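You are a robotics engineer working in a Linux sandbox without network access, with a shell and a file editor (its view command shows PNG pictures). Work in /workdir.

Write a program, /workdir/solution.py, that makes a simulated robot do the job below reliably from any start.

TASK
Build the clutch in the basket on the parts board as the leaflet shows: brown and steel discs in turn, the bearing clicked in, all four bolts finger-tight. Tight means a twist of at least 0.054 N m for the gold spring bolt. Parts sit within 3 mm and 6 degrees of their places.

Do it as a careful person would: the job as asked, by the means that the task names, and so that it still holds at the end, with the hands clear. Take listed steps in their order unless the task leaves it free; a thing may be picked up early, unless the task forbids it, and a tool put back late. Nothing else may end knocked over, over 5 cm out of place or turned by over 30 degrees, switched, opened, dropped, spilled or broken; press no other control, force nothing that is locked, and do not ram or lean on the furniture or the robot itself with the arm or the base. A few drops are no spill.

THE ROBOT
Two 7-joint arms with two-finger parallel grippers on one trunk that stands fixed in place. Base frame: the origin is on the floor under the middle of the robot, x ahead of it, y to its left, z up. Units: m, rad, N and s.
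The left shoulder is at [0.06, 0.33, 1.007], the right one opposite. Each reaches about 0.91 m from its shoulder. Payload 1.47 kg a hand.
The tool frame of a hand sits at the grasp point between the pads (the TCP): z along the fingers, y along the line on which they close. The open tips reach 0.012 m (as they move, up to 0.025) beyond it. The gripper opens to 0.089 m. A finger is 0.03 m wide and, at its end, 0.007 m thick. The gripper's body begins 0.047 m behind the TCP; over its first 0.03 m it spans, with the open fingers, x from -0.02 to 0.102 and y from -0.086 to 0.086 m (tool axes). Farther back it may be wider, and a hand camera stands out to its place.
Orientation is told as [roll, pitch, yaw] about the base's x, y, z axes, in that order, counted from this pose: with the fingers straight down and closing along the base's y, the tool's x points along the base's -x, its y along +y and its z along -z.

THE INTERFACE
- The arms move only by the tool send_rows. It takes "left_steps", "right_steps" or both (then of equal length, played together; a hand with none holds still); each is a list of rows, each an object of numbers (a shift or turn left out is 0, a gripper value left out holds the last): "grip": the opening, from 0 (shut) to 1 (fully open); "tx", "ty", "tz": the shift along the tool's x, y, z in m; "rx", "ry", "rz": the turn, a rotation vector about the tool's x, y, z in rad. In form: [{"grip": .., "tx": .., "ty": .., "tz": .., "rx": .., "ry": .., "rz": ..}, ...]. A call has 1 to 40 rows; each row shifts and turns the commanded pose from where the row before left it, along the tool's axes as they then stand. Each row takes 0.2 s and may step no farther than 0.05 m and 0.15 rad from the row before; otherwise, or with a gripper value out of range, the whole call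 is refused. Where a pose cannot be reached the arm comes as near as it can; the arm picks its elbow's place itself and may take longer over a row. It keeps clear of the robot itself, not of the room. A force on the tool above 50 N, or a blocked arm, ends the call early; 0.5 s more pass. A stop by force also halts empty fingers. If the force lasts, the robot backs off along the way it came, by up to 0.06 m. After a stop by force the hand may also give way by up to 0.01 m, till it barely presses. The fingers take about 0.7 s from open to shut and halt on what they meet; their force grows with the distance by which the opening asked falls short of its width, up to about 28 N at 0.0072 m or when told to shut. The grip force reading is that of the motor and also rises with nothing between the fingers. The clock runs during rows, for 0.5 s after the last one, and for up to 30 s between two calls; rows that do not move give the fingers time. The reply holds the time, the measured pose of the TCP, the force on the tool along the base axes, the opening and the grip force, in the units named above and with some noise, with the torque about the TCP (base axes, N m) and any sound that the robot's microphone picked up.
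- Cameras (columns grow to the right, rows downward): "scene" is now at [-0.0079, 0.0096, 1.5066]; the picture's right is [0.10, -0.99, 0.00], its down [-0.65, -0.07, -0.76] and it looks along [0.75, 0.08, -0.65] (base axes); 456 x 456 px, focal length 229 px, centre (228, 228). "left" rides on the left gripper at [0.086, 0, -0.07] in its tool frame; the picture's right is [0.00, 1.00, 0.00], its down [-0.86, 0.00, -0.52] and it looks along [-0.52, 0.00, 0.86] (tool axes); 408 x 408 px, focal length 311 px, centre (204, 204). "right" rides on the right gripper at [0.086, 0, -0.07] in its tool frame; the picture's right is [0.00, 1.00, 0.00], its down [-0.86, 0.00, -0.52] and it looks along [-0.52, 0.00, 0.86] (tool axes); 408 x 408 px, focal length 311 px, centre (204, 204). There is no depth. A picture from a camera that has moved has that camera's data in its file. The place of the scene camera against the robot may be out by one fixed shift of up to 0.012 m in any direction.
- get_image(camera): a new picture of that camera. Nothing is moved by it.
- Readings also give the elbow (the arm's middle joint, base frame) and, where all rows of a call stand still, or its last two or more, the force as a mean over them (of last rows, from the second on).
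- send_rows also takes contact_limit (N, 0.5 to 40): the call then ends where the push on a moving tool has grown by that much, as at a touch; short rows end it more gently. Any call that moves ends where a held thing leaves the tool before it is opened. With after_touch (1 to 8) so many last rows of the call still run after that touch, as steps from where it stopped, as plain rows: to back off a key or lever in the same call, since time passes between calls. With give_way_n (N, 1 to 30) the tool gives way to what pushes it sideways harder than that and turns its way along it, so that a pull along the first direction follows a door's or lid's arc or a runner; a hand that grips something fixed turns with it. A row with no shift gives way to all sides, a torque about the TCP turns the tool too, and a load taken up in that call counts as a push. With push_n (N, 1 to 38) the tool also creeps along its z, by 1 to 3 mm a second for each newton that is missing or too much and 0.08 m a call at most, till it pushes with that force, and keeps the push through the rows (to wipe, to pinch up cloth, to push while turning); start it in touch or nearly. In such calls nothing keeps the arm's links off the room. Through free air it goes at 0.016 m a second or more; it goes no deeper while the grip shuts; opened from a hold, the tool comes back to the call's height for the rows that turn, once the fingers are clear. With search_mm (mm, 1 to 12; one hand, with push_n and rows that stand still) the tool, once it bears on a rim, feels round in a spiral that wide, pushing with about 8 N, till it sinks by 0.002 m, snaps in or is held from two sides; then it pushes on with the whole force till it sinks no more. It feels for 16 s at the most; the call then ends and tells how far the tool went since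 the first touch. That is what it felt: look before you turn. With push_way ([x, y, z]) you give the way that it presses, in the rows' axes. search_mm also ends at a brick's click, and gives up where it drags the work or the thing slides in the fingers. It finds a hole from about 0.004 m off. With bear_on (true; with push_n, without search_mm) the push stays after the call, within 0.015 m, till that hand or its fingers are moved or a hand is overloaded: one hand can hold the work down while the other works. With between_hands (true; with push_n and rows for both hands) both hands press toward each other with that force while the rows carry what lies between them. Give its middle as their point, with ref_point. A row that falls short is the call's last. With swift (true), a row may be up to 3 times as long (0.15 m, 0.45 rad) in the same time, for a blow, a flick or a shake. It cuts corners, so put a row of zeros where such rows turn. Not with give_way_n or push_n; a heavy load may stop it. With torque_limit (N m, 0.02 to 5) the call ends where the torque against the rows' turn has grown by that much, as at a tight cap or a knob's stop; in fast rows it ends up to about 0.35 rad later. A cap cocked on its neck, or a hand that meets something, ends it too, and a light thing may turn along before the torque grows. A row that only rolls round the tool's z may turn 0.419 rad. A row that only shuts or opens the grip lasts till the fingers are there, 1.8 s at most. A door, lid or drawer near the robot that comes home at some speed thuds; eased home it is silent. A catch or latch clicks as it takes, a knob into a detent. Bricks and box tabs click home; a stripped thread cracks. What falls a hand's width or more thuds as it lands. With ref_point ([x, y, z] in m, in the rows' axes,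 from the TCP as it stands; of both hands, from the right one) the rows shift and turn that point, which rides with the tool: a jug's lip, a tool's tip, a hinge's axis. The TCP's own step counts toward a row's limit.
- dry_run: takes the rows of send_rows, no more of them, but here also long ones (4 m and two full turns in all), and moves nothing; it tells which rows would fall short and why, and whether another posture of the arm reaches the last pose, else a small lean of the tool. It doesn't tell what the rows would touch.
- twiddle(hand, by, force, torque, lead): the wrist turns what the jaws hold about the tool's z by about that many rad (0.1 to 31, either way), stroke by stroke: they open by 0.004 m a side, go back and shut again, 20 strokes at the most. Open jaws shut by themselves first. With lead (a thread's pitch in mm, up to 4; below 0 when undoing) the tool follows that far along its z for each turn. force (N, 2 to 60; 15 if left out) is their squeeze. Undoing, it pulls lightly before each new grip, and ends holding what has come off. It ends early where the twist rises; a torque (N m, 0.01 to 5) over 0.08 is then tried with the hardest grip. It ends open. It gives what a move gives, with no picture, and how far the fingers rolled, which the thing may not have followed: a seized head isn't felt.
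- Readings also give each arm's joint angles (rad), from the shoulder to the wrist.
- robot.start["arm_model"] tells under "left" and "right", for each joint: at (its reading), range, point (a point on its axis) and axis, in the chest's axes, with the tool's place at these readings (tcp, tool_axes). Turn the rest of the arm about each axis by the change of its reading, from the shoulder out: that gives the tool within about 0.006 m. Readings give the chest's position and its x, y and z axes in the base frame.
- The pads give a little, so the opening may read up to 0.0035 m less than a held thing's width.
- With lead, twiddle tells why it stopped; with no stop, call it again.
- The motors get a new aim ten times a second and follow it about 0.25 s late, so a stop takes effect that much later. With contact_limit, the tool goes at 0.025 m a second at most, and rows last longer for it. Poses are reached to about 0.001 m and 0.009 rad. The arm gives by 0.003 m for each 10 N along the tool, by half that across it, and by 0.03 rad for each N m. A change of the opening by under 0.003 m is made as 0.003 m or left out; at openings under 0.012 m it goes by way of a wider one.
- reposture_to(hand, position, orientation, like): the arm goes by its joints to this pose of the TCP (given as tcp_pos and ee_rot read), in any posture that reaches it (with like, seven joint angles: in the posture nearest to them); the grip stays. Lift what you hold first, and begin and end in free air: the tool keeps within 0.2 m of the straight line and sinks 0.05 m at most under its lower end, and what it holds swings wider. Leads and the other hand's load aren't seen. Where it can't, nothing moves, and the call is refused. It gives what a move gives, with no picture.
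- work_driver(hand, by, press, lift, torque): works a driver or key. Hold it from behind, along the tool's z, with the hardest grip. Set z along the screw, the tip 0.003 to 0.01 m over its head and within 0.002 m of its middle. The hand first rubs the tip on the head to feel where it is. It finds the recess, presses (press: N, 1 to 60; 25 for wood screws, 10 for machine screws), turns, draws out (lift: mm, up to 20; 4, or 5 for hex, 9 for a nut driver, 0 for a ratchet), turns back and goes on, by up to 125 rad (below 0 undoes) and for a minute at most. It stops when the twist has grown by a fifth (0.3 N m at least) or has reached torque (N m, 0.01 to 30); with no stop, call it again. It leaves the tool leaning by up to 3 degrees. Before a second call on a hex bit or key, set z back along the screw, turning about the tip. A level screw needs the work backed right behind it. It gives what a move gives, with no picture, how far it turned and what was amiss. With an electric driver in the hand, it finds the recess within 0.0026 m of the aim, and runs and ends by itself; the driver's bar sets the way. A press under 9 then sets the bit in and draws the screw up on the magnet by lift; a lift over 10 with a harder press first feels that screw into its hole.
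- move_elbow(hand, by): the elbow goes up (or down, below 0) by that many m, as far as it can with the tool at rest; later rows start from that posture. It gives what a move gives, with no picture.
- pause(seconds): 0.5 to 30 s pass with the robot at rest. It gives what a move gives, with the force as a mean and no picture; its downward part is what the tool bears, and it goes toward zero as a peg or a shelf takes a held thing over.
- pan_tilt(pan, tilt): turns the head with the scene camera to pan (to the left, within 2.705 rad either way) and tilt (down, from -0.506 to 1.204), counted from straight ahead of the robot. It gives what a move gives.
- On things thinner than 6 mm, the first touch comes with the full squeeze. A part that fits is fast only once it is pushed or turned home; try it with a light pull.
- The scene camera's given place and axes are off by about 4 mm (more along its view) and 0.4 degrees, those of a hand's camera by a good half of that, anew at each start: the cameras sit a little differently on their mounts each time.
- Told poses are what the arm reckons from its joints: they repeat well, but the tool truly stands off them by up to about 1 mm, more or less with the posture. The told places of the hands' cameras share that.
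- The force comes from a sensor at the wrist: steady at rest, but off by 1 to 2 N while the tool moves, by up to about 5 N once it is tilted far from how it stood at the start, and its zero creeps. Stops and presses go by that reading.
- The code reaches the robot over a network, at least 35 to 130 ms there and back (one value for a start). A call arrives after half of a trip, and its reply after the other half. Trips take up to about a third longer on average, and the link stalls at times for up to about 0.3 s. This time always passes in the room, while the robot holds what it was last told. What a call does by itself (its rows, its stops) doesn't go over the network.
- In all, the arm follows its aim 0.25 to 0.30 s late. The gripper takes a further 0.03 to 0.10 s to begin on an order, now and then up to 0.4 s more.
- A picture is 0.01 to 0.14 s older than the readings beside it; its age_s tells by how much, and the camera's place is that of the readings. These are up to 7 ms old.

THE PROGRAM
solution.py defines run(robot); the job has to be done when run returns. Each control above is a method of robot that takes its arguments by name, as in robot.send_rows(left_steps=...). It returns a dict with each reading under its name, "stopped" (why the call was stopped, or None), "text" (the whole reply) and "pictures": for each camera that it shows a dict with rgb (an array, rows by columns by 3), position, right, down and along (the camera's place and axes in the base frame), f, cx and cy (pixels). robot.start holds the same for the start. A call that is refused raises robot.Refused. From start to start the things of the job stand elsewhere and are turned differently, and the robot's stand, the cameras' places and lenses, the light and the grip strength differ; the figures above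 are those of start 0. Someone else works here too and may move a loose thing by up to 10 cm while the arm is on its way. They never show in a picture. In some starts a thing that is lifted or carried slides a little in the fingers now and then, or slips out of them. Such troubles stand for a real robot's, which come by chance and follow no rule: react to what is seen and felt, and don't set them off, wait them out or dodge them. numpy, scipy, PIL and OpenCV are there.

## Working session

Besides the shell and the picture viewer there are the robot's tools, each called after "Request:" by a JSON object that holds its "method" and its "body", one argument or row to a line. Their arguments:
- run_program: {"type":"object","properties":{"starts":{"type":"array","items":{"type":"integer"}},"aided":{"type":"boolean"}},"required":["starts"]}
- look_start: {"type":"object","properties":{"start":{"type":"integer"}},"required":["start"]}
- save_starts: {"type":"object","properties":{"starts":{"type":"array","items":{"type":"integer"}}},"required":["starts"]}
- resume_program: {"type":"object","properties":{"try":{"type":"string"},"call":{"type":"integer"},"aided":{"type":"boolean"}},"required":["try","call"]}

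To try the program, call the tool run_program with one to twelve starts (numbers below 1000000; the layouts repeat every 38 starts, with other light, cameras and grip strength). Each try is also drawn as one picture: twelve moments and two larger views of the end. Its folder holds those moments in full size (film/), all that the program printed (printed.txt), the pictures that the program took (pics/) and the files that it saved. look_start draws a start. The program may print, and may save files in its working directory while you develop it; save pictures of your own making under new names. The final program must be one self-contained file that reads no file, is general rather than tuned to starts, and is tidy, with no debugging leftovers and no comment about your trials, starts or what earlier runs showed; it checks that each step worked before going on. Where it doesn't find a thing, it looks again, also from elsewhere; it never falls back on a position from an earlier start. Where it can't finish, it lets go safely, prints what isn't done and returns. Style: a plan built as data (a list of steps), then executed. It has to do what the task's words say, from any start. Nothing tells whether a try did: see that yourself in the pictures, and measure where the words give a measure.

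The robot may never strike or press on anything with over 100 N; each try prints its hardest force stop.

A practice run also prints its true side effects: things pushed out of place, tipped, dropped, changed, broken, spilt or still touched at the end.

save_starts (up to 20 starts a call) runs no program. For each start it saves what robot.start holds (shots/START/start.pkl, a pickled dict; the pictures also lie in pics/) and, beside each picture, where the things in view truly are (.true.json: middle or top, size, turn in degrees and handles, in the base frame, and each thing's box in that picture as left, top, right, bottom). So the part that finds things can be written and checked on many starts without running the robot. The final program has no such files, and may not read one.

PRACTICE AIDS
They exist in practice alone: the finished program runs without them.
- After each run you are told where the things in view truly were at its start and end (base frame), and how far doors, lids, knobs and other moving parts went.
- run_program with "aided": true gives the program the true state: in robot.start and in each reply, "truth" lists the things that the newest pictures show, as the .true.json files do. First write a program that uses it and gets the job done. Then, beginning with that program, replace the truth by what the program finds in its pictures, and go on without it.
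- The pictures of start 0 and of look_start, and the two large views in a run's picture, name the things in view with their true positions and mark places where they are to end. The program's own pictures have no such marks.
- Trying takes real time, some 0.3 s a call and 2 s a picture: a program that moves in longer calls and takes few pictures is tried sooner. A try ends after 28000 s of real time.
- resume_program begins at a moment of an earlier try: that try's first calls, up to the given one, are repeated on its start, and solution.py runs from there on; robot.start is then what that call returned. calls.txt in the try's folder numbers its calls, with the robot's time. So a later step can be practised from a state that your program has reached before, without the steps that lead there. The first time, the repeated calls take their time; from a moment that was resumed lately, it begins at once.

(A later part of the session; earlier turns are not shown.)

```bash
cd /workdir && wc -l src/*.py dev/*.py && cat src/a_geometry.py src/b_things.py
```

```text
   122 src/a_geometry.py
   188 src/b_things.py
   330 src/c_arm.py
   135 src/d_pictures.py
   154 src/e_edges.py
   193 src/f_parts.py
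   147 src/g_grips.py
   181 src/h_eyes.py
   274 src/i_work.py
    53 src/j_plan.py
    61 dev/base.py
    65 dev/c1.py
    19 dev/e1.py
    12 dev/e10.py
    29 dev/e11.py
    15 dev/e12.py
    22 dev/e13.py
    23 dev/e14.py
    29 dev/e2.py
    23 dev/e3.py
    18 dev/e4.py
    33 dev/e5.py
    16 dev/e6.py
    33 dev/e7.py
    52 dev/e8.py
    23 dev/e9.py
     8 dev/ed.py
    94 dev/h.py
    22 dev/kin.py
    67 dev/lib.py
    68 dev/plan.py
    18 dev/t20.py
    14 dev/t21.py
     9 dev/t22.py
     9 dev/t23.py
    28 dev/t24.py
    24 dev/t25.py
     8 dev/t26.py
    10 dev/t27.py
     8 dev/v.py
    25 dev/x1.py
  2662 total
"""Builds the clutch of the leaflet in the basket on the parts board.

The job is a list of steps (PLAN, at the end of the file). Each step finds its part with the
cameras, fits it, and checks the result before the next one begins.

Poses are 4 x 4 matrices in the robot's base frame. Lengths are in m and angles in rad.
"""
import copy
import functools
import itertools
from dataclasses import dataclass, field

import cv2
import numpy as np
from scipy.spatial.transform import Rotation

MM = 0.001
DEG = np.pi / 180
X, Y, Z = np.eye(3)


class Setback(Exception):
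    """A try at a step went wrong in a way that another try may mend."""


# --------------------------------------------------------------------------- geometry

def norm(v):
    return np.linalg.norm(v, axis=-1)


def unit(v):
    return np.asarray(v, float) / norm(v)[..., None]


def pose(position=(0, 0, 0), axes=np.eye(3)):
    result = np.eye(4)
    result[:3, :3], result[:3, 3] = axes, position
    return result


def shift(x=0.0, y=0.0, z=0.0):
    return pose((x, y, z))


def spin(axis, angle=1.0):
    return pose(axes=Rotation.from_rotvec(np.asarray(axis, float) * angle).as_matrix())


def level(x, y, z, yaw=0.0):
    return shift(x, y, z) @ spin(Z, yaw)


def aligned(position, z_axis, y_axis):
    """The pose with this z axis whose y axis comes nearest to y_axis."""
    x_axis = unit(np.cross(y_axis, z_axis))
    return pose(position, np.array([x_axis, np.cross(unit(z_axis), x_axis), unit(z_axis)]).T)


def moved(poses, by):
    result = np.array(poses)
    result[..., :3, 3] += by
    return result


def inverse(poses):
    return np.linalg.inv(poses)


def carry(poses, points):
    """Points (n, 3), given in the frame of each pose, in the frame that the poses are given in."""
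    return points @ poses[..., :3, :3].swapaxes(-1, -2) + poses[..., None, :3, 3]


def rotation_vector(poses):
    return Rotation.from_matrix(poses[..., :3, :3]).as_rotvec()


def yaw_of(poses):
    return np.arctan2(poses[..., 1, 0], poses[..., 0, 0])


def tilt_of(poses):
    return np.arccos(np.clip(poses[..., 2, 2], -1, 1))


def heading(angle):
    return np.stack([np.cos(angle), np.sin(angle), np.zeros_like(angle)], -1)


def wrapped(angle, period=2 * np.pi):
    return (angle + period / 2) % period - period / 2


def between(start, end, step=0.04, turn=0.14):
    """Evenly spaced poses on the straight way from start (left out) to end."""
    way, rotation = end[:3, 3] - start[:3, 3], rotation_vector(inverse(start) @ end)
    count = int(np.ceil(max(norm(way) / step, norm(rotation) / turn, 1) - 1e-9))
    return [moved(start @ spin(rotation, k / count), way * k / count) for k in range(1, count + 1)]


def edge_points(xs, ys, zs, spacing):
    """Points on the edges of a box."""
    sides = [np.linspace(a, b, int(np.ceil(abs(b - a) / spacing)) + 1) for a, b in (xs, ys, zs)]
    grid = np.stack(np.meshgrid(*sides), -1).reshape(-1, 3)
    return grid[((grid == grid.min(0)) | (grid == grid.max(0))).sum(1) > 1]


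def circle(radius, z=0.0, count=24, x=0.0, y=0.0):
    return heading(np.arange(count) * 2 * np.pi / count) * radius + (x, y, z)


def ramp(values, zero, one):
    return np.clip((values - zero) / (one - zero), 0, 1)


def grid_points(xs, ys):
    return np.stack(np.meshgrid(xs, ys, [0.0], indexing="ij"), -1)[:, :, 0]


def ticks(half, step):
    return np.arange(-round(half / step), round(half / step) + 1) * step

# --------------------------------------------------------------------------- the things of the job
# The board's frame and the basket's frame have their origin in the middle of the mat's top, with
# x pointing away from the front edge. A part's frame has z along its axis, from its lower end up.

MAT_HEIGHT = 0.754  # above the floor; refined by touch
MAT_HALF = 80 * MM
BOARD_TOP, TABLE_TOP = -2 * MM, -14 * MM
BOARD_X, BOARD_Y = (-0.15, 0.13), (-0.35, 0.29)
FURNITURE = [  # x from, x to, y from, y to, top
    (*BOARD_X, *BOARD_Y, BOARD_TOP),
    (-MAT_HALF, MAT_HALF, -MAT_HALF, MAT_HALF, 0.0),
    (-0.140, 0.120, 0.148, 0.268, 0.023),  # disc rack
    (-0.109, -0.081, -0.316, -0.114, 0.017),  # bolt rail
    (0.022, 0.058, -0.308, -0.272, 0.011),  # pin block
    *[(-0.036, -0.024, y - 0.006, y + 0.006, 0.007) for y in (-0.14, -0.19, -0.24, -0.29)],  # pegs
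    (-0.90, 0.70, -0.90, -0.72, 2.0),  # wall
]
WOOD = np.array([0.2, -0.33])  # the board's colour: logs of red and of blue over green
LEAFLET_HALF, LEAFLET_DEPTH, LEAFLET_HEIGHT = 0.21, 0.193, 0.265

WALL_INSIDE, WALL_OUTSIDE, WALL_TOP, SLOT_HALF = 56 * MM, 60.6 * MM, 46 * MM, 9.4 * MM
GEAR_RADIUS, GEAR_TOP = 69 * MM, 9 * MM
HUB_INSIDE, HUB_OUTSIDE, HUB_TOP = 39.5 * MM, 44.5 * MM, 34.5 * MM
SHAFT_TOP, STACK_FLOOR = 30 * MM, 19.5 * MM
POST_RADIUS, POST_HOLE, POST_TOP = 4.5 * MM, 2.65 * MM, 56 * MM
POSTS = 27 * MM * heading(np.array([45, -135, -45, 135]) * DEG)
DISC_INSIDE, DISC_OUTSIDE, TAB_HALF = 45.8 * MM, 54.4 * MM, 7 * MM
PLATE_FACE, CUP_RADIUS, BOSS_RADIUS = 15.2 * MM, 9.7 * MM, 16.5 * MM


@dataclass(frozen=True)
class Kind:
    name: str
    cylinders: tuple  # along the axis, in mm: from, to, radius
    patch: float = 0.0  # the area of its colour in a picture from above, in square mm
    handles: tuple = (0,)  # the cylinders that may be gripped
    opening: float = 16 * MM  # of the fingers, when they come down round it
    rests: tuple = ((0, (0,)),)  # tilts at which it can lie, each with tilts from which it settles there

    @property
    def body(self):
        return np.array(self.cylinders) * MM

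    @property
    def length(self):
        return self.body[-1, 1]

    @property
    def radius(self):
        return self.body[:, 2].max()

    def rims(self, count=24):
        """For each cylinder, points round its two ends."""
        return np.array([np.vstack([circle(r, low, count), circle(r, high, count)]) for low, high, r in self.body])


BROWN = Kind("brown disc", ((0, 3, 62),))
STEEL = Kind("steel disc", ((0, 1.6, 54),))
PLATE = Kind("pressure plate", ((0, 12, 39), (12, 15.5, 54), (15.5, 26, 16.5)), 9000, (2,), 46 * MM)
BEARING = Kind("bearing", ((0, 8, 13),), 520, (0,), 35 * MM)
SEAL = Kind("bearing's blue seal", ((7.8, 8, 10.8),), 330)
SPRING = Kind("spring", ((0, 28, 8.8),), 420, (0,), 27 * MM, ((0, (0, 15)), (90, (90,))))
BOLT = Kind("bolt", ((0, 12, 3), (12, 14, 10), (14, 22, 5.4)), 300, (0, 1, 2), 27 * MM,
            ((0, (0,)), (60, (60, 72)), (122, (122, 137))))
PIN = Kind("lifter pin", ((0, 1.5, 3.7), (1.5, 8, 4.5), (8, 18, 7), (18, 19, 6.2)), 200, (2,), 23 * MM,
           ((0, (0,)), (90, (90, 105, 120))))

RACK_Y = 0.208
RACK = [(BROWN, x, 0.056) for x in (-0.010, -0.046, -0.082, -0.118)] + [(STEEL, x, 0.051) for x in (0.026, 0.062, 0.098)]


@dataclass(eq=False)
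class Part:
    kind: Kind
    pose: np.ndarray
    shots: list = field(default_factory=list)  # close pictures of it as it lies now

    @property
    def middle(self):
        return self.pose[:3, 3] + self.pose[:3, 2] * self.kind.length / 2


class Bench:
    """What is known of the work place, and the room that it leaves for the arms."""

    CORNER, CELLS = np.array([-0.7, -0.9]), (1300, 1600)

    def __init__(self, board, leaflet=None):
        self.board, self.basket = board, board
        self.leaflet = board @ shift(0.17) if leaflet is None else leaflet  # the middle of its front edge
        self.loose = []  # Parts, with poses in the base frame
        self.fitted = []  # Parts, with poses in the basket's frame

    def set_board(self, board):
        """Takes the board to be at this pose, with the discs in its rack."""
        self.__init__(board)
        for kind, slot, height in RACK:
            self.loose.append(Part(kind, board @ shift(slot, RACK_Y, height) @ spin(Y, 90 * DEG)
                                   @ level(0, 0, -kind.length / 2, 22.5 * DEG)))

    def is_open(self, point):
        """Whether a point is on the part of the table where small parts lie, off basket, rack and leaflet."""
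        local, on_leaflet = carry(inverse(self.board), point[None])[0], carry(inverse(self.leaflet), point[None])[0]
        return (rectangle_mask(local, (-0.21, 0.35), (-0.55, 0.14)) and norm(local[:2]) > GEAR_RADIUS and local[2] < 0.05
                and not rectangle_mask(on_leaflet, (-0.008, LEAFLET_DEPTH), (-LEAFLET_HALF - 0.02, LEAFLET_HALF + 0.02)))

    def free_spots(self, kind, room):
        """Up to two flat spots on the board with room for a part, as near to the robot as may be."""
        spots = carry(self.board, grid_points(np.arange(-0.138, 0.12, 0.01), np.arange(-0.34, 0.12, 0.01)).reshape(-1, 3))
        free = sum(room.gap(spots, round(kind.radius / MM) + extra) > -0.5 * MM for extra in (8, 16, 24, 32, 45, 60))
        flat = np.abs(room.gap(spots, -9) - room.gap(spots, 9)) < 0.5 * MM
        far = np.hypot(spots[:, 0] - 0.06, np.abs(spots[:, 1]) + 0.33)  # from the farther shoulder
        costs = np.where(flat & (free > 0), 8 * np.maximum(far, 0.55) - 0.5 * free, np.inf)
        chosen = []
        while len(chosen) < 2 and np.isfinite(costs.min()):
            chosen.append(spots[costs.argmin()])
            costs[norm(spots - chosen[-1]) < 0.12] = np.inf
        return chosen

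    def heights(self, without=None):
        """A map of the highest thing over each square millimetre, in the board's frame."""
        grid = np.full(self.CELLS, TABLE_TOP, np.float32)
        to_board = inverse(self.board)

        def raise_to(outline, top):
            cells = np.round((outline[:, 1::-1] - self.CORNER[::-1]) / MM).astype(np.int32)
            cells = np.clip(cells, 0, np.array(self.CELLS[::-1]) - 1)
            column, row, columns, rows = cv2.boundingRect(cells)
            inside = np.zeros((rows, columns), np.uint8)
            cv2.fillConvexPoly(inside, cv2.convexHull(cells - (column, row)), 1)
            patch = grid[row:row + rows, column:column + columns]
            np.maximum(patch, top, out=patch, where=inside > 0)

        for x0, x1, y0, y1, top in FURNITURE:
            raise_to(grid_points((x0, x1), (y0, y1)).reshape(-1, 3), top)
        for share in np.arange(0, 1, 0.05):
            xs, ys = np.array([share, 2 - share]) * LEAFLET_DEPTH / 2, np.array([-1, 1]) * (LEAFLET_HALF + 0.025)
            raise_to(carry(to_board @ self.leaflet, grid_points(xs, ys).reshape(-1, 3)), share * LEAFLET_HEIGHT + 0.01)
        basket = to_board @ self.basket
        raise_to(carry(basket, circle(GEAR_RADIUS)), GEAR_TOP)
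        raise_to(carry(basket, circle(WALL_OUTSIDE)), SHAFT_TOP)
        for inner, outer, top in (HUB_INSIDE, HUB_OUTSIDE, HUB_TOP), (WALL_INSIDE, WALL_OUTSIDE, WALL_TOP):
            ring = carry(basket, np.vstack([circle(inner, count=48), circle(outer, count=48)]))
            for k in range(48):
                raise_to(ring[[k - 1, k, 48 + (k - 1) % 48, 48 + k]], top)
        for x, y, _ in POSTS:
            raise_to(carry(basket, circle(POST_RADIUS, x=x, y=y)), POST_TOP)
        placed = [Part(part.kind, self.basket @ part.pose) for part in self.fitted]
        for part in placed + [part for part in self.loose if part is not without]:
            for rims in carry(to_board @ part.pose, part.kind.rims().reshape(-1, 3)).reshape(-1, 48, 3):
                raise_to(rims, rims[:, 2].max())
        return HeightMap(grid, to_board, self.CORNER)


class HeightMap:
    def __init__(self, grid, to_board, corner):
        self.grids, self.to_board, self.corner = {0: grid}, to_board, corner

    def gap(self, points, berth=0):
        """How far each point is above the highest (or, below 0, lowest) within berth (mm) of it."""
        if berth not in self.grids:
            brush = cv2.getStructuringElement(cv2.MORPH_ELLIPSE if berth < 5 else cv2.MORPH_RECT, (2 * abs(berth) + 1,) * 2)
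            self.grids[berth] = (cv2.dilate if berth > 0 else cv2.erode)(self.grids[0], brush)
        grid = self.grids[berth]
        local = points @ self.to_board[:3, :3].T + self.to_board[:3, 3]
        cells = np.clip(np.round((local[..., :2] - self.corner) / MM).astype(int), 0, np.array(grid.shape) - 1)
        return local[..., 2] - grid[cells[..., 0], cells[..., 1]]

    def finger_gap(self, tools, width, berth):
        """For each tool pose, how far the fingers could sink before they touch something."""
        return self.gap(carry(tools, finger_points(width)), berth).min(-1)

    def hand_gap(self, tools, width, berth):
        """The same for the whole hand."""
        body = self.gap(carry(tools, body_points(width)), berth + 7).min(-1) - 4 * MM
        return np.minimum(self.finger_gap(tools, width, berth), body)

    def resting(self, kind, where):
        """A part's pose, raised or lowered so that it just stands on what is under it."""
        return moved(where, -self.gap(carry(where, kind.rims().reshape(-1, 3)), -3).min() * Z)

    def arm_gap(self, joints):
        """The same for the links between the given joint positions."""
        shares = np.linspace(0, 1, 5)[:, None, None, None]
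        points = joints[:, 2:6] * shares + joints[:, 3:7] * (1 - shares)
        return self.gap(points, 62).min((0, 2)) - 62 * MM
```

```bash
cd /workdir && cat src/c_arm.py src/d_pictures.py
```

```text
# --------------------------------------------------------------------------- the arms

FULL_OPENING = 89 * MM
PAD_HALF = 15 * MM
HAND_DOWN = np.diag([-1.0, 1.0, -1.0])
CAMERA_ON_TOOL = aligned((0.0857, 0, -0.0702), (-0.5175, 0, 0.8557), (-0.8557, 0, -0.5175))
HAND_BODY = [((-0.024, 0.024), (-0.053, 0.053), (-0.070, -0.047)),
             ((-0.036, 0.036), (-0.053, 0.053), (-0.170, -0.070)),
             ((-0.056, -0.036), (-0.030, 0.030), (-0.118, -0.080)),
             ((0.036, 0.107), (-0.030, 0.030), (-0.105, -0.062))]


def tip_reach(width):
    """How far the finger tips stand beyond the TCP; they swing on an arc as they open."""
    return 0.0251 - 0.055 + np.sqrt(0.055 ** 2 - ((width - 0.018) / 2) ** 2)


def finger_boxes(width):
    """Pad, back and knuckle of each finger, in the tool's frame."""
    tip, inner = tip_reach(width), width / 2
    return [(xs, (side * inner, side * (inner + thick)), (tip - back, tip - front))
            for side in (-1, 1)
            for xs, thick, front, back in (((-PAD_HALF, PAD_HALF), 0.0065, 0.0, 0.040),
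                                           ((-0.009, 0.009), 0.013, 0.008, 0.042),
                                           ((-0.015, 0.015), 0.020, 0.040, 0.060))]


def finger_points(width):
    return np.vstack([edge_points(*box, 0.0044) for box in finger_boxes(width)[:2] + finger_boxes(width)[3:5]])


def body_points(width):
    span = 0.052 + 0.38 * width
    links = (-0.015, 0.015), (-span, span), (-0.080, tip_reach(width) - 0.058)
    return np.vstack([edge_points(*box, 0.014) for box in finger_boxes(width)[2::3] + [links] + HAND_BODY])


class Chain:
    """Kinematics of one arm, for many postures at once."""

    def __init__(self, model, chest):
        self.at = np.array(model["at"])
        self.low, self.high = np.array(model["range"]).T
        self.points = carry(chest, np.vstack([model["point"], model["tcp"]]))
        self.axes = unit(np.array(model["axis"]) @ chest[:3, :3].T)
        self.tool_axes = Rotation.from_matrix(chest[:3, :3] @ np.array(model["tool_axes"]).T).as_matrix()
        self.skew = np.array([np.cross(np.eye(3), axis) for axis in self.axes])
        self.shoulder = self.points[1]

    def forward(self, angles):
        """Joint positions, joint axes and tool pose of each posture."""
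        turns = np.atleast_2d(angles) - self.at
        joints, axes = np.empty((len(turns), 8, 3)), np.empty((len(turns), 7, 3))
        joints[:, 0], rotation = self.points[0], np.eye(3)
        for j, skew in enumerate(self.skew):
            axes[:, j] = rotation @ self.axes[j]
            turn = turns[:, j, None, None]
            rotation = rotation @ (np.eye(3) + np.sin(turn) * skew + (1 - np.cos(turn)) * (skew @ skew))
            joints[:, j + 1] = joints[:, j] + rotation @ (self.points[j + 1] - self.points[j])
        tools = np.tile(np.eye(4), (len(turns), 1, 1))
        tools[:, :3, :3], tools[:, :3, 3] = rotation @ self.tool_axes, joints[:, 7]
        return joints, axes, tools

    def approach(self, angles, goals, rounds, ease=np.ones(7), damping=1e-5):
        """Least joint motion toward the goals; returns the postures and what is left to go."""
        for _ in range(rounds + 1):
            joints, axes, tools = self.forward(angles)
            turn = rotation_vector(goals[..., :3, :3] @ tools[:, :3, :3].swapaxes(1, 2))
            error = np.hstack([goals[..., :3, 3] - tools[:, :3, 3], turn])
            lever = np.concatenate([np.cross(axes, joints[:, 7:] - joints[:, :7]), axes], 2)
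            eased = lever * ease[:, None]
            change = (eased @ np.linalg.solve(lever.swapaxes(1, 2) @ eased + damping * np.eye(6), error[..., None]))[..., 0]
            angles = angles + change / np.maximum(1, np.abs(change / np.sqrt(ease)).max(1, keepdims=True) / 0.4)
        return angles, norm(error[:, :3]) + 0.2 * norm(error[:, 3:])

    def follow(self, angles, path):
        """The postures that the arm goes through along a path of tool poses, and the worst miss."""
        postures, worst = [], 0.0
        for goal in path:
            angles, miss = self.approach(np.atleast_2d(angles), goal, 3)
            postures.append(angles[0])
            worst = max(worst, miss[0])
        return np.array(postures), worst

    def strain(self, angles, room):
        """A cost for postures near a joint's limit, full stretch, a flat wrist or the furniture."""
        def short(value, enough, scale):
            return (np.maximum(0, enough - value) / scale) ** 2
        joints = self.forward(angles)[0]
        margin = np.minimum(angles - self.low, self.high - angles).min(1)
        off_trunk = np.maximum(joints[:, 5:, 0] - 0.2, np.abs(joints[:, 5:, 1]) - 0.28).min(1)
        return (short(margin, 0.55, 0.25) + short(angles[:, 3], 0.85, 0.3) + short(off_trunk, 0.03, 0.03)
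                + short(room.arm_gap(joints), 0.03, 0.012) + 0.3 * short(angles[:, 5], 0.4, 0.6)
                + 0.15 * angles[:, 2] ** 2 + 0.08 * angles[:, 4] ** 2)

    def solve(self, goals, room):
        """The easiest posture for each tool pose and its strain, which is infinite out of reach."""
        best, least = np.zeros((len(goals), 7)), np.full(len(goals), np.inf)
        wrists = goals[:, :3, 3] - 0.247 * goals[:, :3, 2] - self.shoulder
        near = np.flatnonzero(norm(wrists) < 0.73)
        if not len(near):
            return best, least
        hand = np.sign(self.axes[0, 2])
        for swivel in (0.0, -0.8, 0.8):
            angles = np.tile([0, 0.2, swivel, 1.8, 0, 1.0, 0], (len(near), 1))
            angles[:, 0] = hand * np.arctan2(wrists[near, 1], wrists[near, 0]) - 0.7 * swivel
            angles, _ = self.approach(angles, goals[near], 8, np.array([1, 1, 0.02, 1, 1, 1, 30]), 2e-3)
            angles[:, 3] = np.maximum(angles[:, 3], 0.6)
            angles, miss = self.approach(angles, goals[near], 7, np.array([1, 1, 0.1, 1, 1, 1, 1]))
            angles[:, 6] = wrapped(angles[:, 6])
            strain = np.where((miss < 0.3 * MM) & (angles[:, 3] > 0.45), self.strain(angles, room), np.inf)
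            better = strain < np.minimum(least[near], TOO_STRAINED)
            best[near[better]], least[near[better]] = angles[better], strain[better]
        return best, least


TOO_STRAINED = 3.0


class Arm:
    """One arm with its gripper and camera."""

    def __init__(self, robot, side, readings, bench):
        self.robot, self.side, self.readings, self.bench = robot, side, readings, bench
        chest = pose(readings["chest position"], np.array(readings["chest axes"]).T)
        self.chain = Chain(readings["arm_model"][side], chest)
        self.aim = self.tool
        self.mount = np.eye(4)  # from the camera's told pose to its true one
        self.offsets = []  # from the camera's told place to where the TCP's reading puts it
        self.wood = WOOD  # the board's colour in this camera
        self.load = None  # the held Part, with its pose in the tool's frame
        self.heard = []  # the texts of the replies that told of a sound

    def reading(self, name):
        return np.array(self.readings[f"{self.side}_{name}"])

    @property
    def tool(self):
        return pose(self.reading("tcp_pos"), Rotation.from_euler("xyz", self.reading("ee_rot")).as_matrix() @ HAND_DOWN)

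    @property
    def angles(self):
        return self.reading("joint angles")

    @property
    def width(self):
        return float(self.reading("width"))

    def call(self, control, **arguments):
        reply = getattr(self.robot, control)(**arguments)
        self.readings.update(reply)
        if "heard:" in reply["text"]:
            self.heard.append(reply["text"].split("heard:")[1].splitlines()[0])
        if "held thing left" in (reply["stopped"] or ""):
            self.load = None
        return reply

    def halted(self, reason):
        return Setback(f"the {self.side} arm was stopped: {reason.split(': ')[-1].split(';')[0]}")

    def send(self, rows, **options):
        return self.call("send_rows", **{f"{self.side}_steps": rows}, **options)

    def grip(self, width):
        self.send([{"grip": float(np.clip(width / FULL_OPENING, 0, 1))}])
        return self.width

    def let_go(self, width):
        self.load = None
        self.grip(width)

    def play(self, path, step=0.04, **options):
        """Runs through the tool poses of a path; returns why it was stopped, if it was."""
        poses = [self.aim]
        for goal in path:
            poses += between(poses[-1], goal, step)
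        changes = [inverse(a) @ b for a, b in zip(poses, poses[1:])]
        rows = [dict(zip(("tx", "ty", "tz", "rx", "ry", "rz"), map(float, [*c[:3, 3], *rotation_vector(c)])))
                for c in changes]
        for first in range(0, len(rows), 40):
            stopped = self.send(rows[first:first + 40], **options)["stopped"]
            if stopped:
                self.aim = self.tool
                if "row's line" in stopped:
                    way = unit(poses[-1][:3, 3] - poses[-2][:3, 3])
                    self.aim = moved(poses[-1], way * (way @ (self.tool - poses[-1])[:3, 3]))
                return stopped
        self.aim = poses[-1]
        return None

    def is_at(self, goal):
        error = inverse(goal) @ self.tool
        return norm(error[:3, 3]) < 1.3 * MM and norm(rotation_vector(error)) < 0.7 * DEG

    def move(self, *path, step=0.04):
        """Moves through free air to the last pose of a path."""
        for _ in range(3):
            stopped = self.play(path, step)
            if stopped:
                raise self.halted(stopped)
            if not self.is_at(path[-1]):
                self.call("pause", seconds=0.5)
            if self.is_at(path[-1]):
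                return
            self.aim, path = self.tool, path[-1:]
        if norm((self.tool - path[-1])[:3, 3]) > 3 * MM:
            raise Setback(f"the {self.side} arm fell short of its goal")

    def rise(self, height, step=0.04):
        self.move(moved(self.aim, height * Z), step=step)

    def feel(self, goal, force=3.0):
        """Moves gently to a pose; True if the hand touched something on the way."""
        stopped = self.play([goal], 2.5 * MM, contact_limit=force)
        if stopped and "as much as was asked" not in stopped:
            raise self.halted(stopped)
        return bool(stopped)

    def is_clear(self, path, room):
        """Whether hand and load keep off everything along a path, or no nearer than at its ends."""
        path = np.array(path)
        gaps = room.hand_gap(path, self.width, 6)
        if self.load:
            rims = self.load.kind.rims().reshape(-1, 3)
            gaps = np.minimum(gaps, room.gap(carry(path @ self.load.pose, rims), 6).min(1))
        return gaps.min() >= min(10 * MM, gaps[0], gaps[-1]) - 0.5 * MM

    def lifted(self, tool, angles, height):
        """The way up from a pose, drawn toward the shoulder where the reach would not do."""
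        inward = unit((self.chain.shoulder - tool[:3, 3]) * (1, 1, 0))
        for draw in (0.0, 0.3, 0.7):
            way = between(tool, moved(tool, height * (Z + draw * inward)), 0.02)
            postures, miss = self.chain.follow(angles, way)
            if miss < MM and postures[-1, 3] > min(0.6, angles[3] - 0.02):
                break
        return way, postures[-1]

    def travel(self, goal, angles=None, width=None):
        """Goes over all that is in the way to a tool pose, arriving in about the given posture."""
        if width is not None:
            self.travel(goal, angles)
            if abs(self.width - width) > MM:
                self.grip(width)
            return
        room = self.bench.heights()
        if angles is None:
            (angles,), (strain,) = self.chain.solve(goal[None], room)
            if np.isinf(strain):
                raise Setback(f"the {self.side} arm can't reach where it has to go")
        origin = self.aim, self.angles
        for height in (0.0, 0.02, 0.04, 0.07, 0.10, 0.14, 0.19):
            up, start = self.lifted(*origin, height)
            down, end = self.lifted(goal, angles, height)
            line = np.linspace(start, end, int(np.abs(end - start).max() / 0.04) + 2)
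            joints, _, across = self.chain.forward(line)
            across = [up[-1], *across[1:-1], down[-1]]
            if not self.is_clear(across, room) or room.arm_gap(joints).min() < 0:
                continue
            across = spaced(across)
            postures, miss = self.chain.follow(start, across)
            strain, planned = self.chain.strain(postures, room), self.chain.strain(line, room)
            if miss < MM and strain.max() < planned.max() + 1.5 and strain[-1] < planned[-1] + 0.5:
                return self.move(*[up[-1]] * (height > 0), *across, *[goal] * (height > 0))
            if height >= 0.07 and self.repose(up[-1], down[-1], end):
                return self.move(goal)
        raise Setback(f"the {self.side} arm finds no free way")

    def repose(self, start, goal, angles):
        """Goes from start to goal by the joints, into the given posture; False if the robot won't."""
        self.move(start)
        orientation = Rotation.from_matrix(goal[:3, :3] @ HAND_DOWN).as_euler("xyz")
        try:
            stopped = self.call("reposture_to", hand=self.side, position=goal[:3, 3].tolist(),
                                orientation=orientation.tolist(), like=angles.tolist())["stopped"]
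        except self.robot.Refused:
            return False
        self.aim = self.tool if stopped else goal
        if stopped:
            raise self.halted(stopped)
        return True

    def park(self):
        """Takes the hand out of the other arm's way."""
        inward = np.arange(0, 70, 10) * DEG
        ways = yaw_of(self.bench.board) + np.sign(self.chain.shoulder[1]) * (45 * DEG - inward)
        spots = np.array([pose(self.chain.shoulder + 0.32 * heading(way), HAND_DOWN) @ spin(Z, np.pi - way) for way in ways])
        _, spot, angles = self.best_of(spots, 5 * inward)
        if norm((self.tool - spot)[:3, 3]) > 0.1:
            self.travel(spot, angles)

    def best_of(self, tools, costs, checked=True):
        """Of several tool poses, the free one that is easiest to go to: cost, pose and posture."""
        room = self.bench.heights()
        angles, strain = self.chain.solve(tools, room)
        costs = costs + strain + 0.25 * norm(angles - self.angles)
        if checked:
            costs[room.hand_gap(tools, FULL_OPENING, 6) < 12 * MM] = np.inf
        return costs.min(), tools[costs.argmin()], angles[costs.argmin()]

    def view_of(self, target, distance, elevation, unlike=()):
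        """The easiest way to look at a point, from another side than the given camera places."""
        azimuth, slope = np.array(list(itertools.product(np.arange(0, 360, 20), (15, 0, -12, -25)))).T * DEG
        ahead, pitch = heading(azimuth), (elevation + slope)[:, None]
        along, down = ahead * np.cos(pitch) - Z * np.sin(pitch), ahead * np.sin(pitch) + Z * np.cos(pitch)
        tools = np.array([aligned(target - distance * a, a, d) for a, d in zip(along, down)]) @ inverse(CAMERA_ON_TOOL)
        costs = (slope / (14 * DEG)) ** 2
        sight = target - 6 * MM * Z - along[:, None] * np.arange(25, 150, 3)[:, None] * MM
        costs += 6 * (self.bench.heights().gap(sight, 4).min(1) < 0)
        for eye in unlike:
            costs += 12 * np.maximum(0, along @ unit(target - eye) - 0.7)
        return self.best_of(tools, costs)

    def shoot(self):
        self.call("pause", seconds=0.5)
        self.aim = self.tool
        picture = self.robot.get_image(camera=self.side)["pictures"][self.side]
        self.offsets.append((self.tool @ CAMERA_ON_TOOL)[:3, 3] - picture["position"])
        return Shot({**picture, "position": picture["position"] + np.mean(self.offsets, 0)}, self)


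def spaced(path, step=0.036, turn=0.13):
    """Thins out a dense path (without its first pose) to about one pose for each row."""
    kept = [path[0]]
    for last, this in zip(path, path[1:]):
        change = inverse(kept[-1]) @ this
        if (norm(change[:3, 3]) > step or norm(rotation_vector(change)) > turn) and last is not kept[-1]:
            kept.append(last)
    return kept[1:] + [path[-1]]



# --------------------------------------------------------------------------- pictures

class Shot:
    """A picture with the pose of its camera, which rides on an arm or on the head."""

    def __init__(self, picture, arm=None):
        self.rgb, self.arm = np.asarray(picture["rgb"], np.float32), arm
        soft = np.log(cv2.GaussianBlur(self.rgb, None, 0.7) + 40)
        self.layers = soft @ np.float32([[1 / 3, 1.2, 0], [1 / 3, -1.2, -1.2], [1 / 3, 0, 1.2]])  # light, warm, cool
        self.told = aligned(picture["position"], picture["along"], picture["down"])
        self.focal, self.centre = picture["f"], np.array([picture["cx"], picture["cy"]]) - 0.5
        self.free = np.pad(np.ones(np.array(self.rgb.shape[:2]) - 4, np.uint8), 2)  # 0 where the view is hidden
        for box in finger_boxes(arm.width) if arm else ():
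            self.hide(carry(self.camera @ inverse(CAMERA_ON_TOOL), np.array(list(itertools.product(*box)))), 7)

    @property
    def camera(self):
        return self.told @ self.arm.mount if self.arm else self.told

    @property
    def eye(self):
        return self.camera[:3, 3]

    def hues(self):
        """How much redder and how much bluer than the board each pixel is, and how bright."""
        red, green, blue = np.moveaxis(cv2.GaussianBlur(self.rgb, None, 0.6) + 4, -1, 0)
        return np.log(red / green) - self.arm.wood[0], np.log(blue / green) - self.arm.wood[1], green

    def project(self, points, camera=None):
        camera = self.camera if camera is None else camera
        local = (points - camera[:3, 3]) @ camera[:3, :3]
        return self.centre + self.focal * local[..., :2] / np.maximum(local[..., 2:], 0.01)

    def ray(self, pixels):
        flat = (np.asarray(pixels, float) - self.centre) / self.focal
        return unit(flat @ self.camera[:3, :2].T + self.camera[:3, 2])

    def on_level(self, pixels, height):
        rays = self.ray(pixels)
        return self.eye + rays * ((height - self.eye[2]) / rays[..., 2])[..., None]

    def sample(self, image, pixels):
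        """The image's values at the given pixels."""
        if not pixels.size:
            return np.zeros(pixels.shape[:-1] + image.shape[2:])
        count = pixels.size // 2
        rows = np.resize(np.float32(pixels), (count // 1024 + 1, 1024, 2))
        values = cv2.remap(np.float32(image), rows, None, cv2.INTER_LINEAR, borderMode=cv2.BORDER_REPLICATE)
        return values.reshape(-1, *image.shape[2:])[:count].reshape(pixels.shape[:-1] + image.shape[2:])

    def shows(self, pixels):
        return self.sample(self.free, pixels) > 0.99

    def hide(self, corners, margin=2):
        hull = cv2.convexHull(np.int32(np.clip(self.project(corners), -3000, 3000)))
        cv2.fillConvexPoly(self.free, hull, 0)
        cv2.polylines(self.free, [hull], True, 0, 2 * margin)

    def without(self, part):
        """The same picture with a part blanked out."""
        other = copy.copy(self)
        other.free = self.free.copy()
        for rims in carry(part.pose, part.kind.rims()):
            other.hide(rims, 3)
        return other


def rectangle_mask(points, xs, ys, grow=0.0):
    return ((points[..., 0] > xs[0] - grow) & (points[..., 0] < xs[1] + grow)
            & (points[..., 1] > ys[0] - grow) & (points[..., 1] < ys[1] + grow))


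def match_pattern(shots, feature, pattern, around, span, yaws, cell):
    """The level pose, within span of a point, at which a pattern best matches the pictures.

    feature(shot, pixels) rates pixels; pattern(points) tells where the rating should be high, and
    how much each point counts. Returns the pose and how well it matches (0 to 1).
    """
    def grid(half):
        return grid_points(ticks(half, cell), ticks(half, cell))

    def total(image, weights):
        return cv2.matchTemplate(image, np.float32(weights), cv2.TM_CCORR)

    reach = round(norm(grid(0.5)[pattern(grid(0.5))[1] > 0]).max() / cell) * cell
    points = grid(span + reach) + around
    rating, seen = np.zeros((2,) + points.shape[:2], np.float32)
    for shot in shots:
        pixels = shot.project(points)
        shown = shot.shows(pixels)
        if shown.any():
            rating[shown] += feature(shot, pixels[shown])
        seen += shown
    rating, seen = rating / np.maximum(seen, 1), np.minimum(seen, 1)
    best = pose(around), 0.0
    for yaw in yaws:
        high, weight = pattern(grid(reach) @ spin(Z, yaw)[:3, :3])
        count = np.maximum(total(seen, weight), 1)
        share, mean = np.clip(total(seen, weight * high) / count, 0, 1), total(rating, weight) / count
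        spread = np.maximum(total(rating ** 2, weight) / count - mean ** 2, 0.01)
        score = (total(rating, weight * high) / count - share * mean) / np.sqrt(spread * (share - share ** 2 + 0.01))
        score *= np.minimum(1, count / (0.4 * weight.sum()))
        spot = np.unravel_index(score.argmax(), score.shape)
        if score[spot] > best[1]:
            best = level(*(grid(span)[spot] + around), yaw), score[spot]
    return best


def woodiness(shot, pixels):
    red, green, _ = np.moveaxis(shot.sample(shot.rgb, pixels), -1, 0)
    warmth = (red - green) / (red + green + 20)
    return 5 * np.clip(warmth - np.median(warmth), -0.11, 0.08)


def board_pattern(points):
    mat = rectangle_mask(points, (-MAT_HALF, MAT_HALF), (-MAT_HALF, MAT_HALF))
    wood = rectangle_mask(points, BOARD_X, BOARD_Y) & ~mat
    return wood, rectangle_mask(points, BOARD_X, BOARD_Y, 0.035) * (norm(points) > 0.06) * np.where(wood, 1, 2.0)


def mat_pattern(points):
    off_edge = np.abs(points).max(-1) - MAT_HALF
    return off_edge > 0, (np.abs(off_edge) < 0.012) * 1.0


def paleness(shot, pixels):
    warm, cool, _ = shot.hues()
    return shot.sample(ramp(warm, -0.33, -0.22) * ramp(cool, 0.06, 0.15), pixels)


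def leaflet_pattern(points):
    front = (0, 0.07), (-LEAFLET_HALF, LEAFLET_HALF)
    return rectangle_mask(points, *front), rectangle_mask(points, *front, 0.045) * (points[..., 0] < 0.07) * 1.0
```

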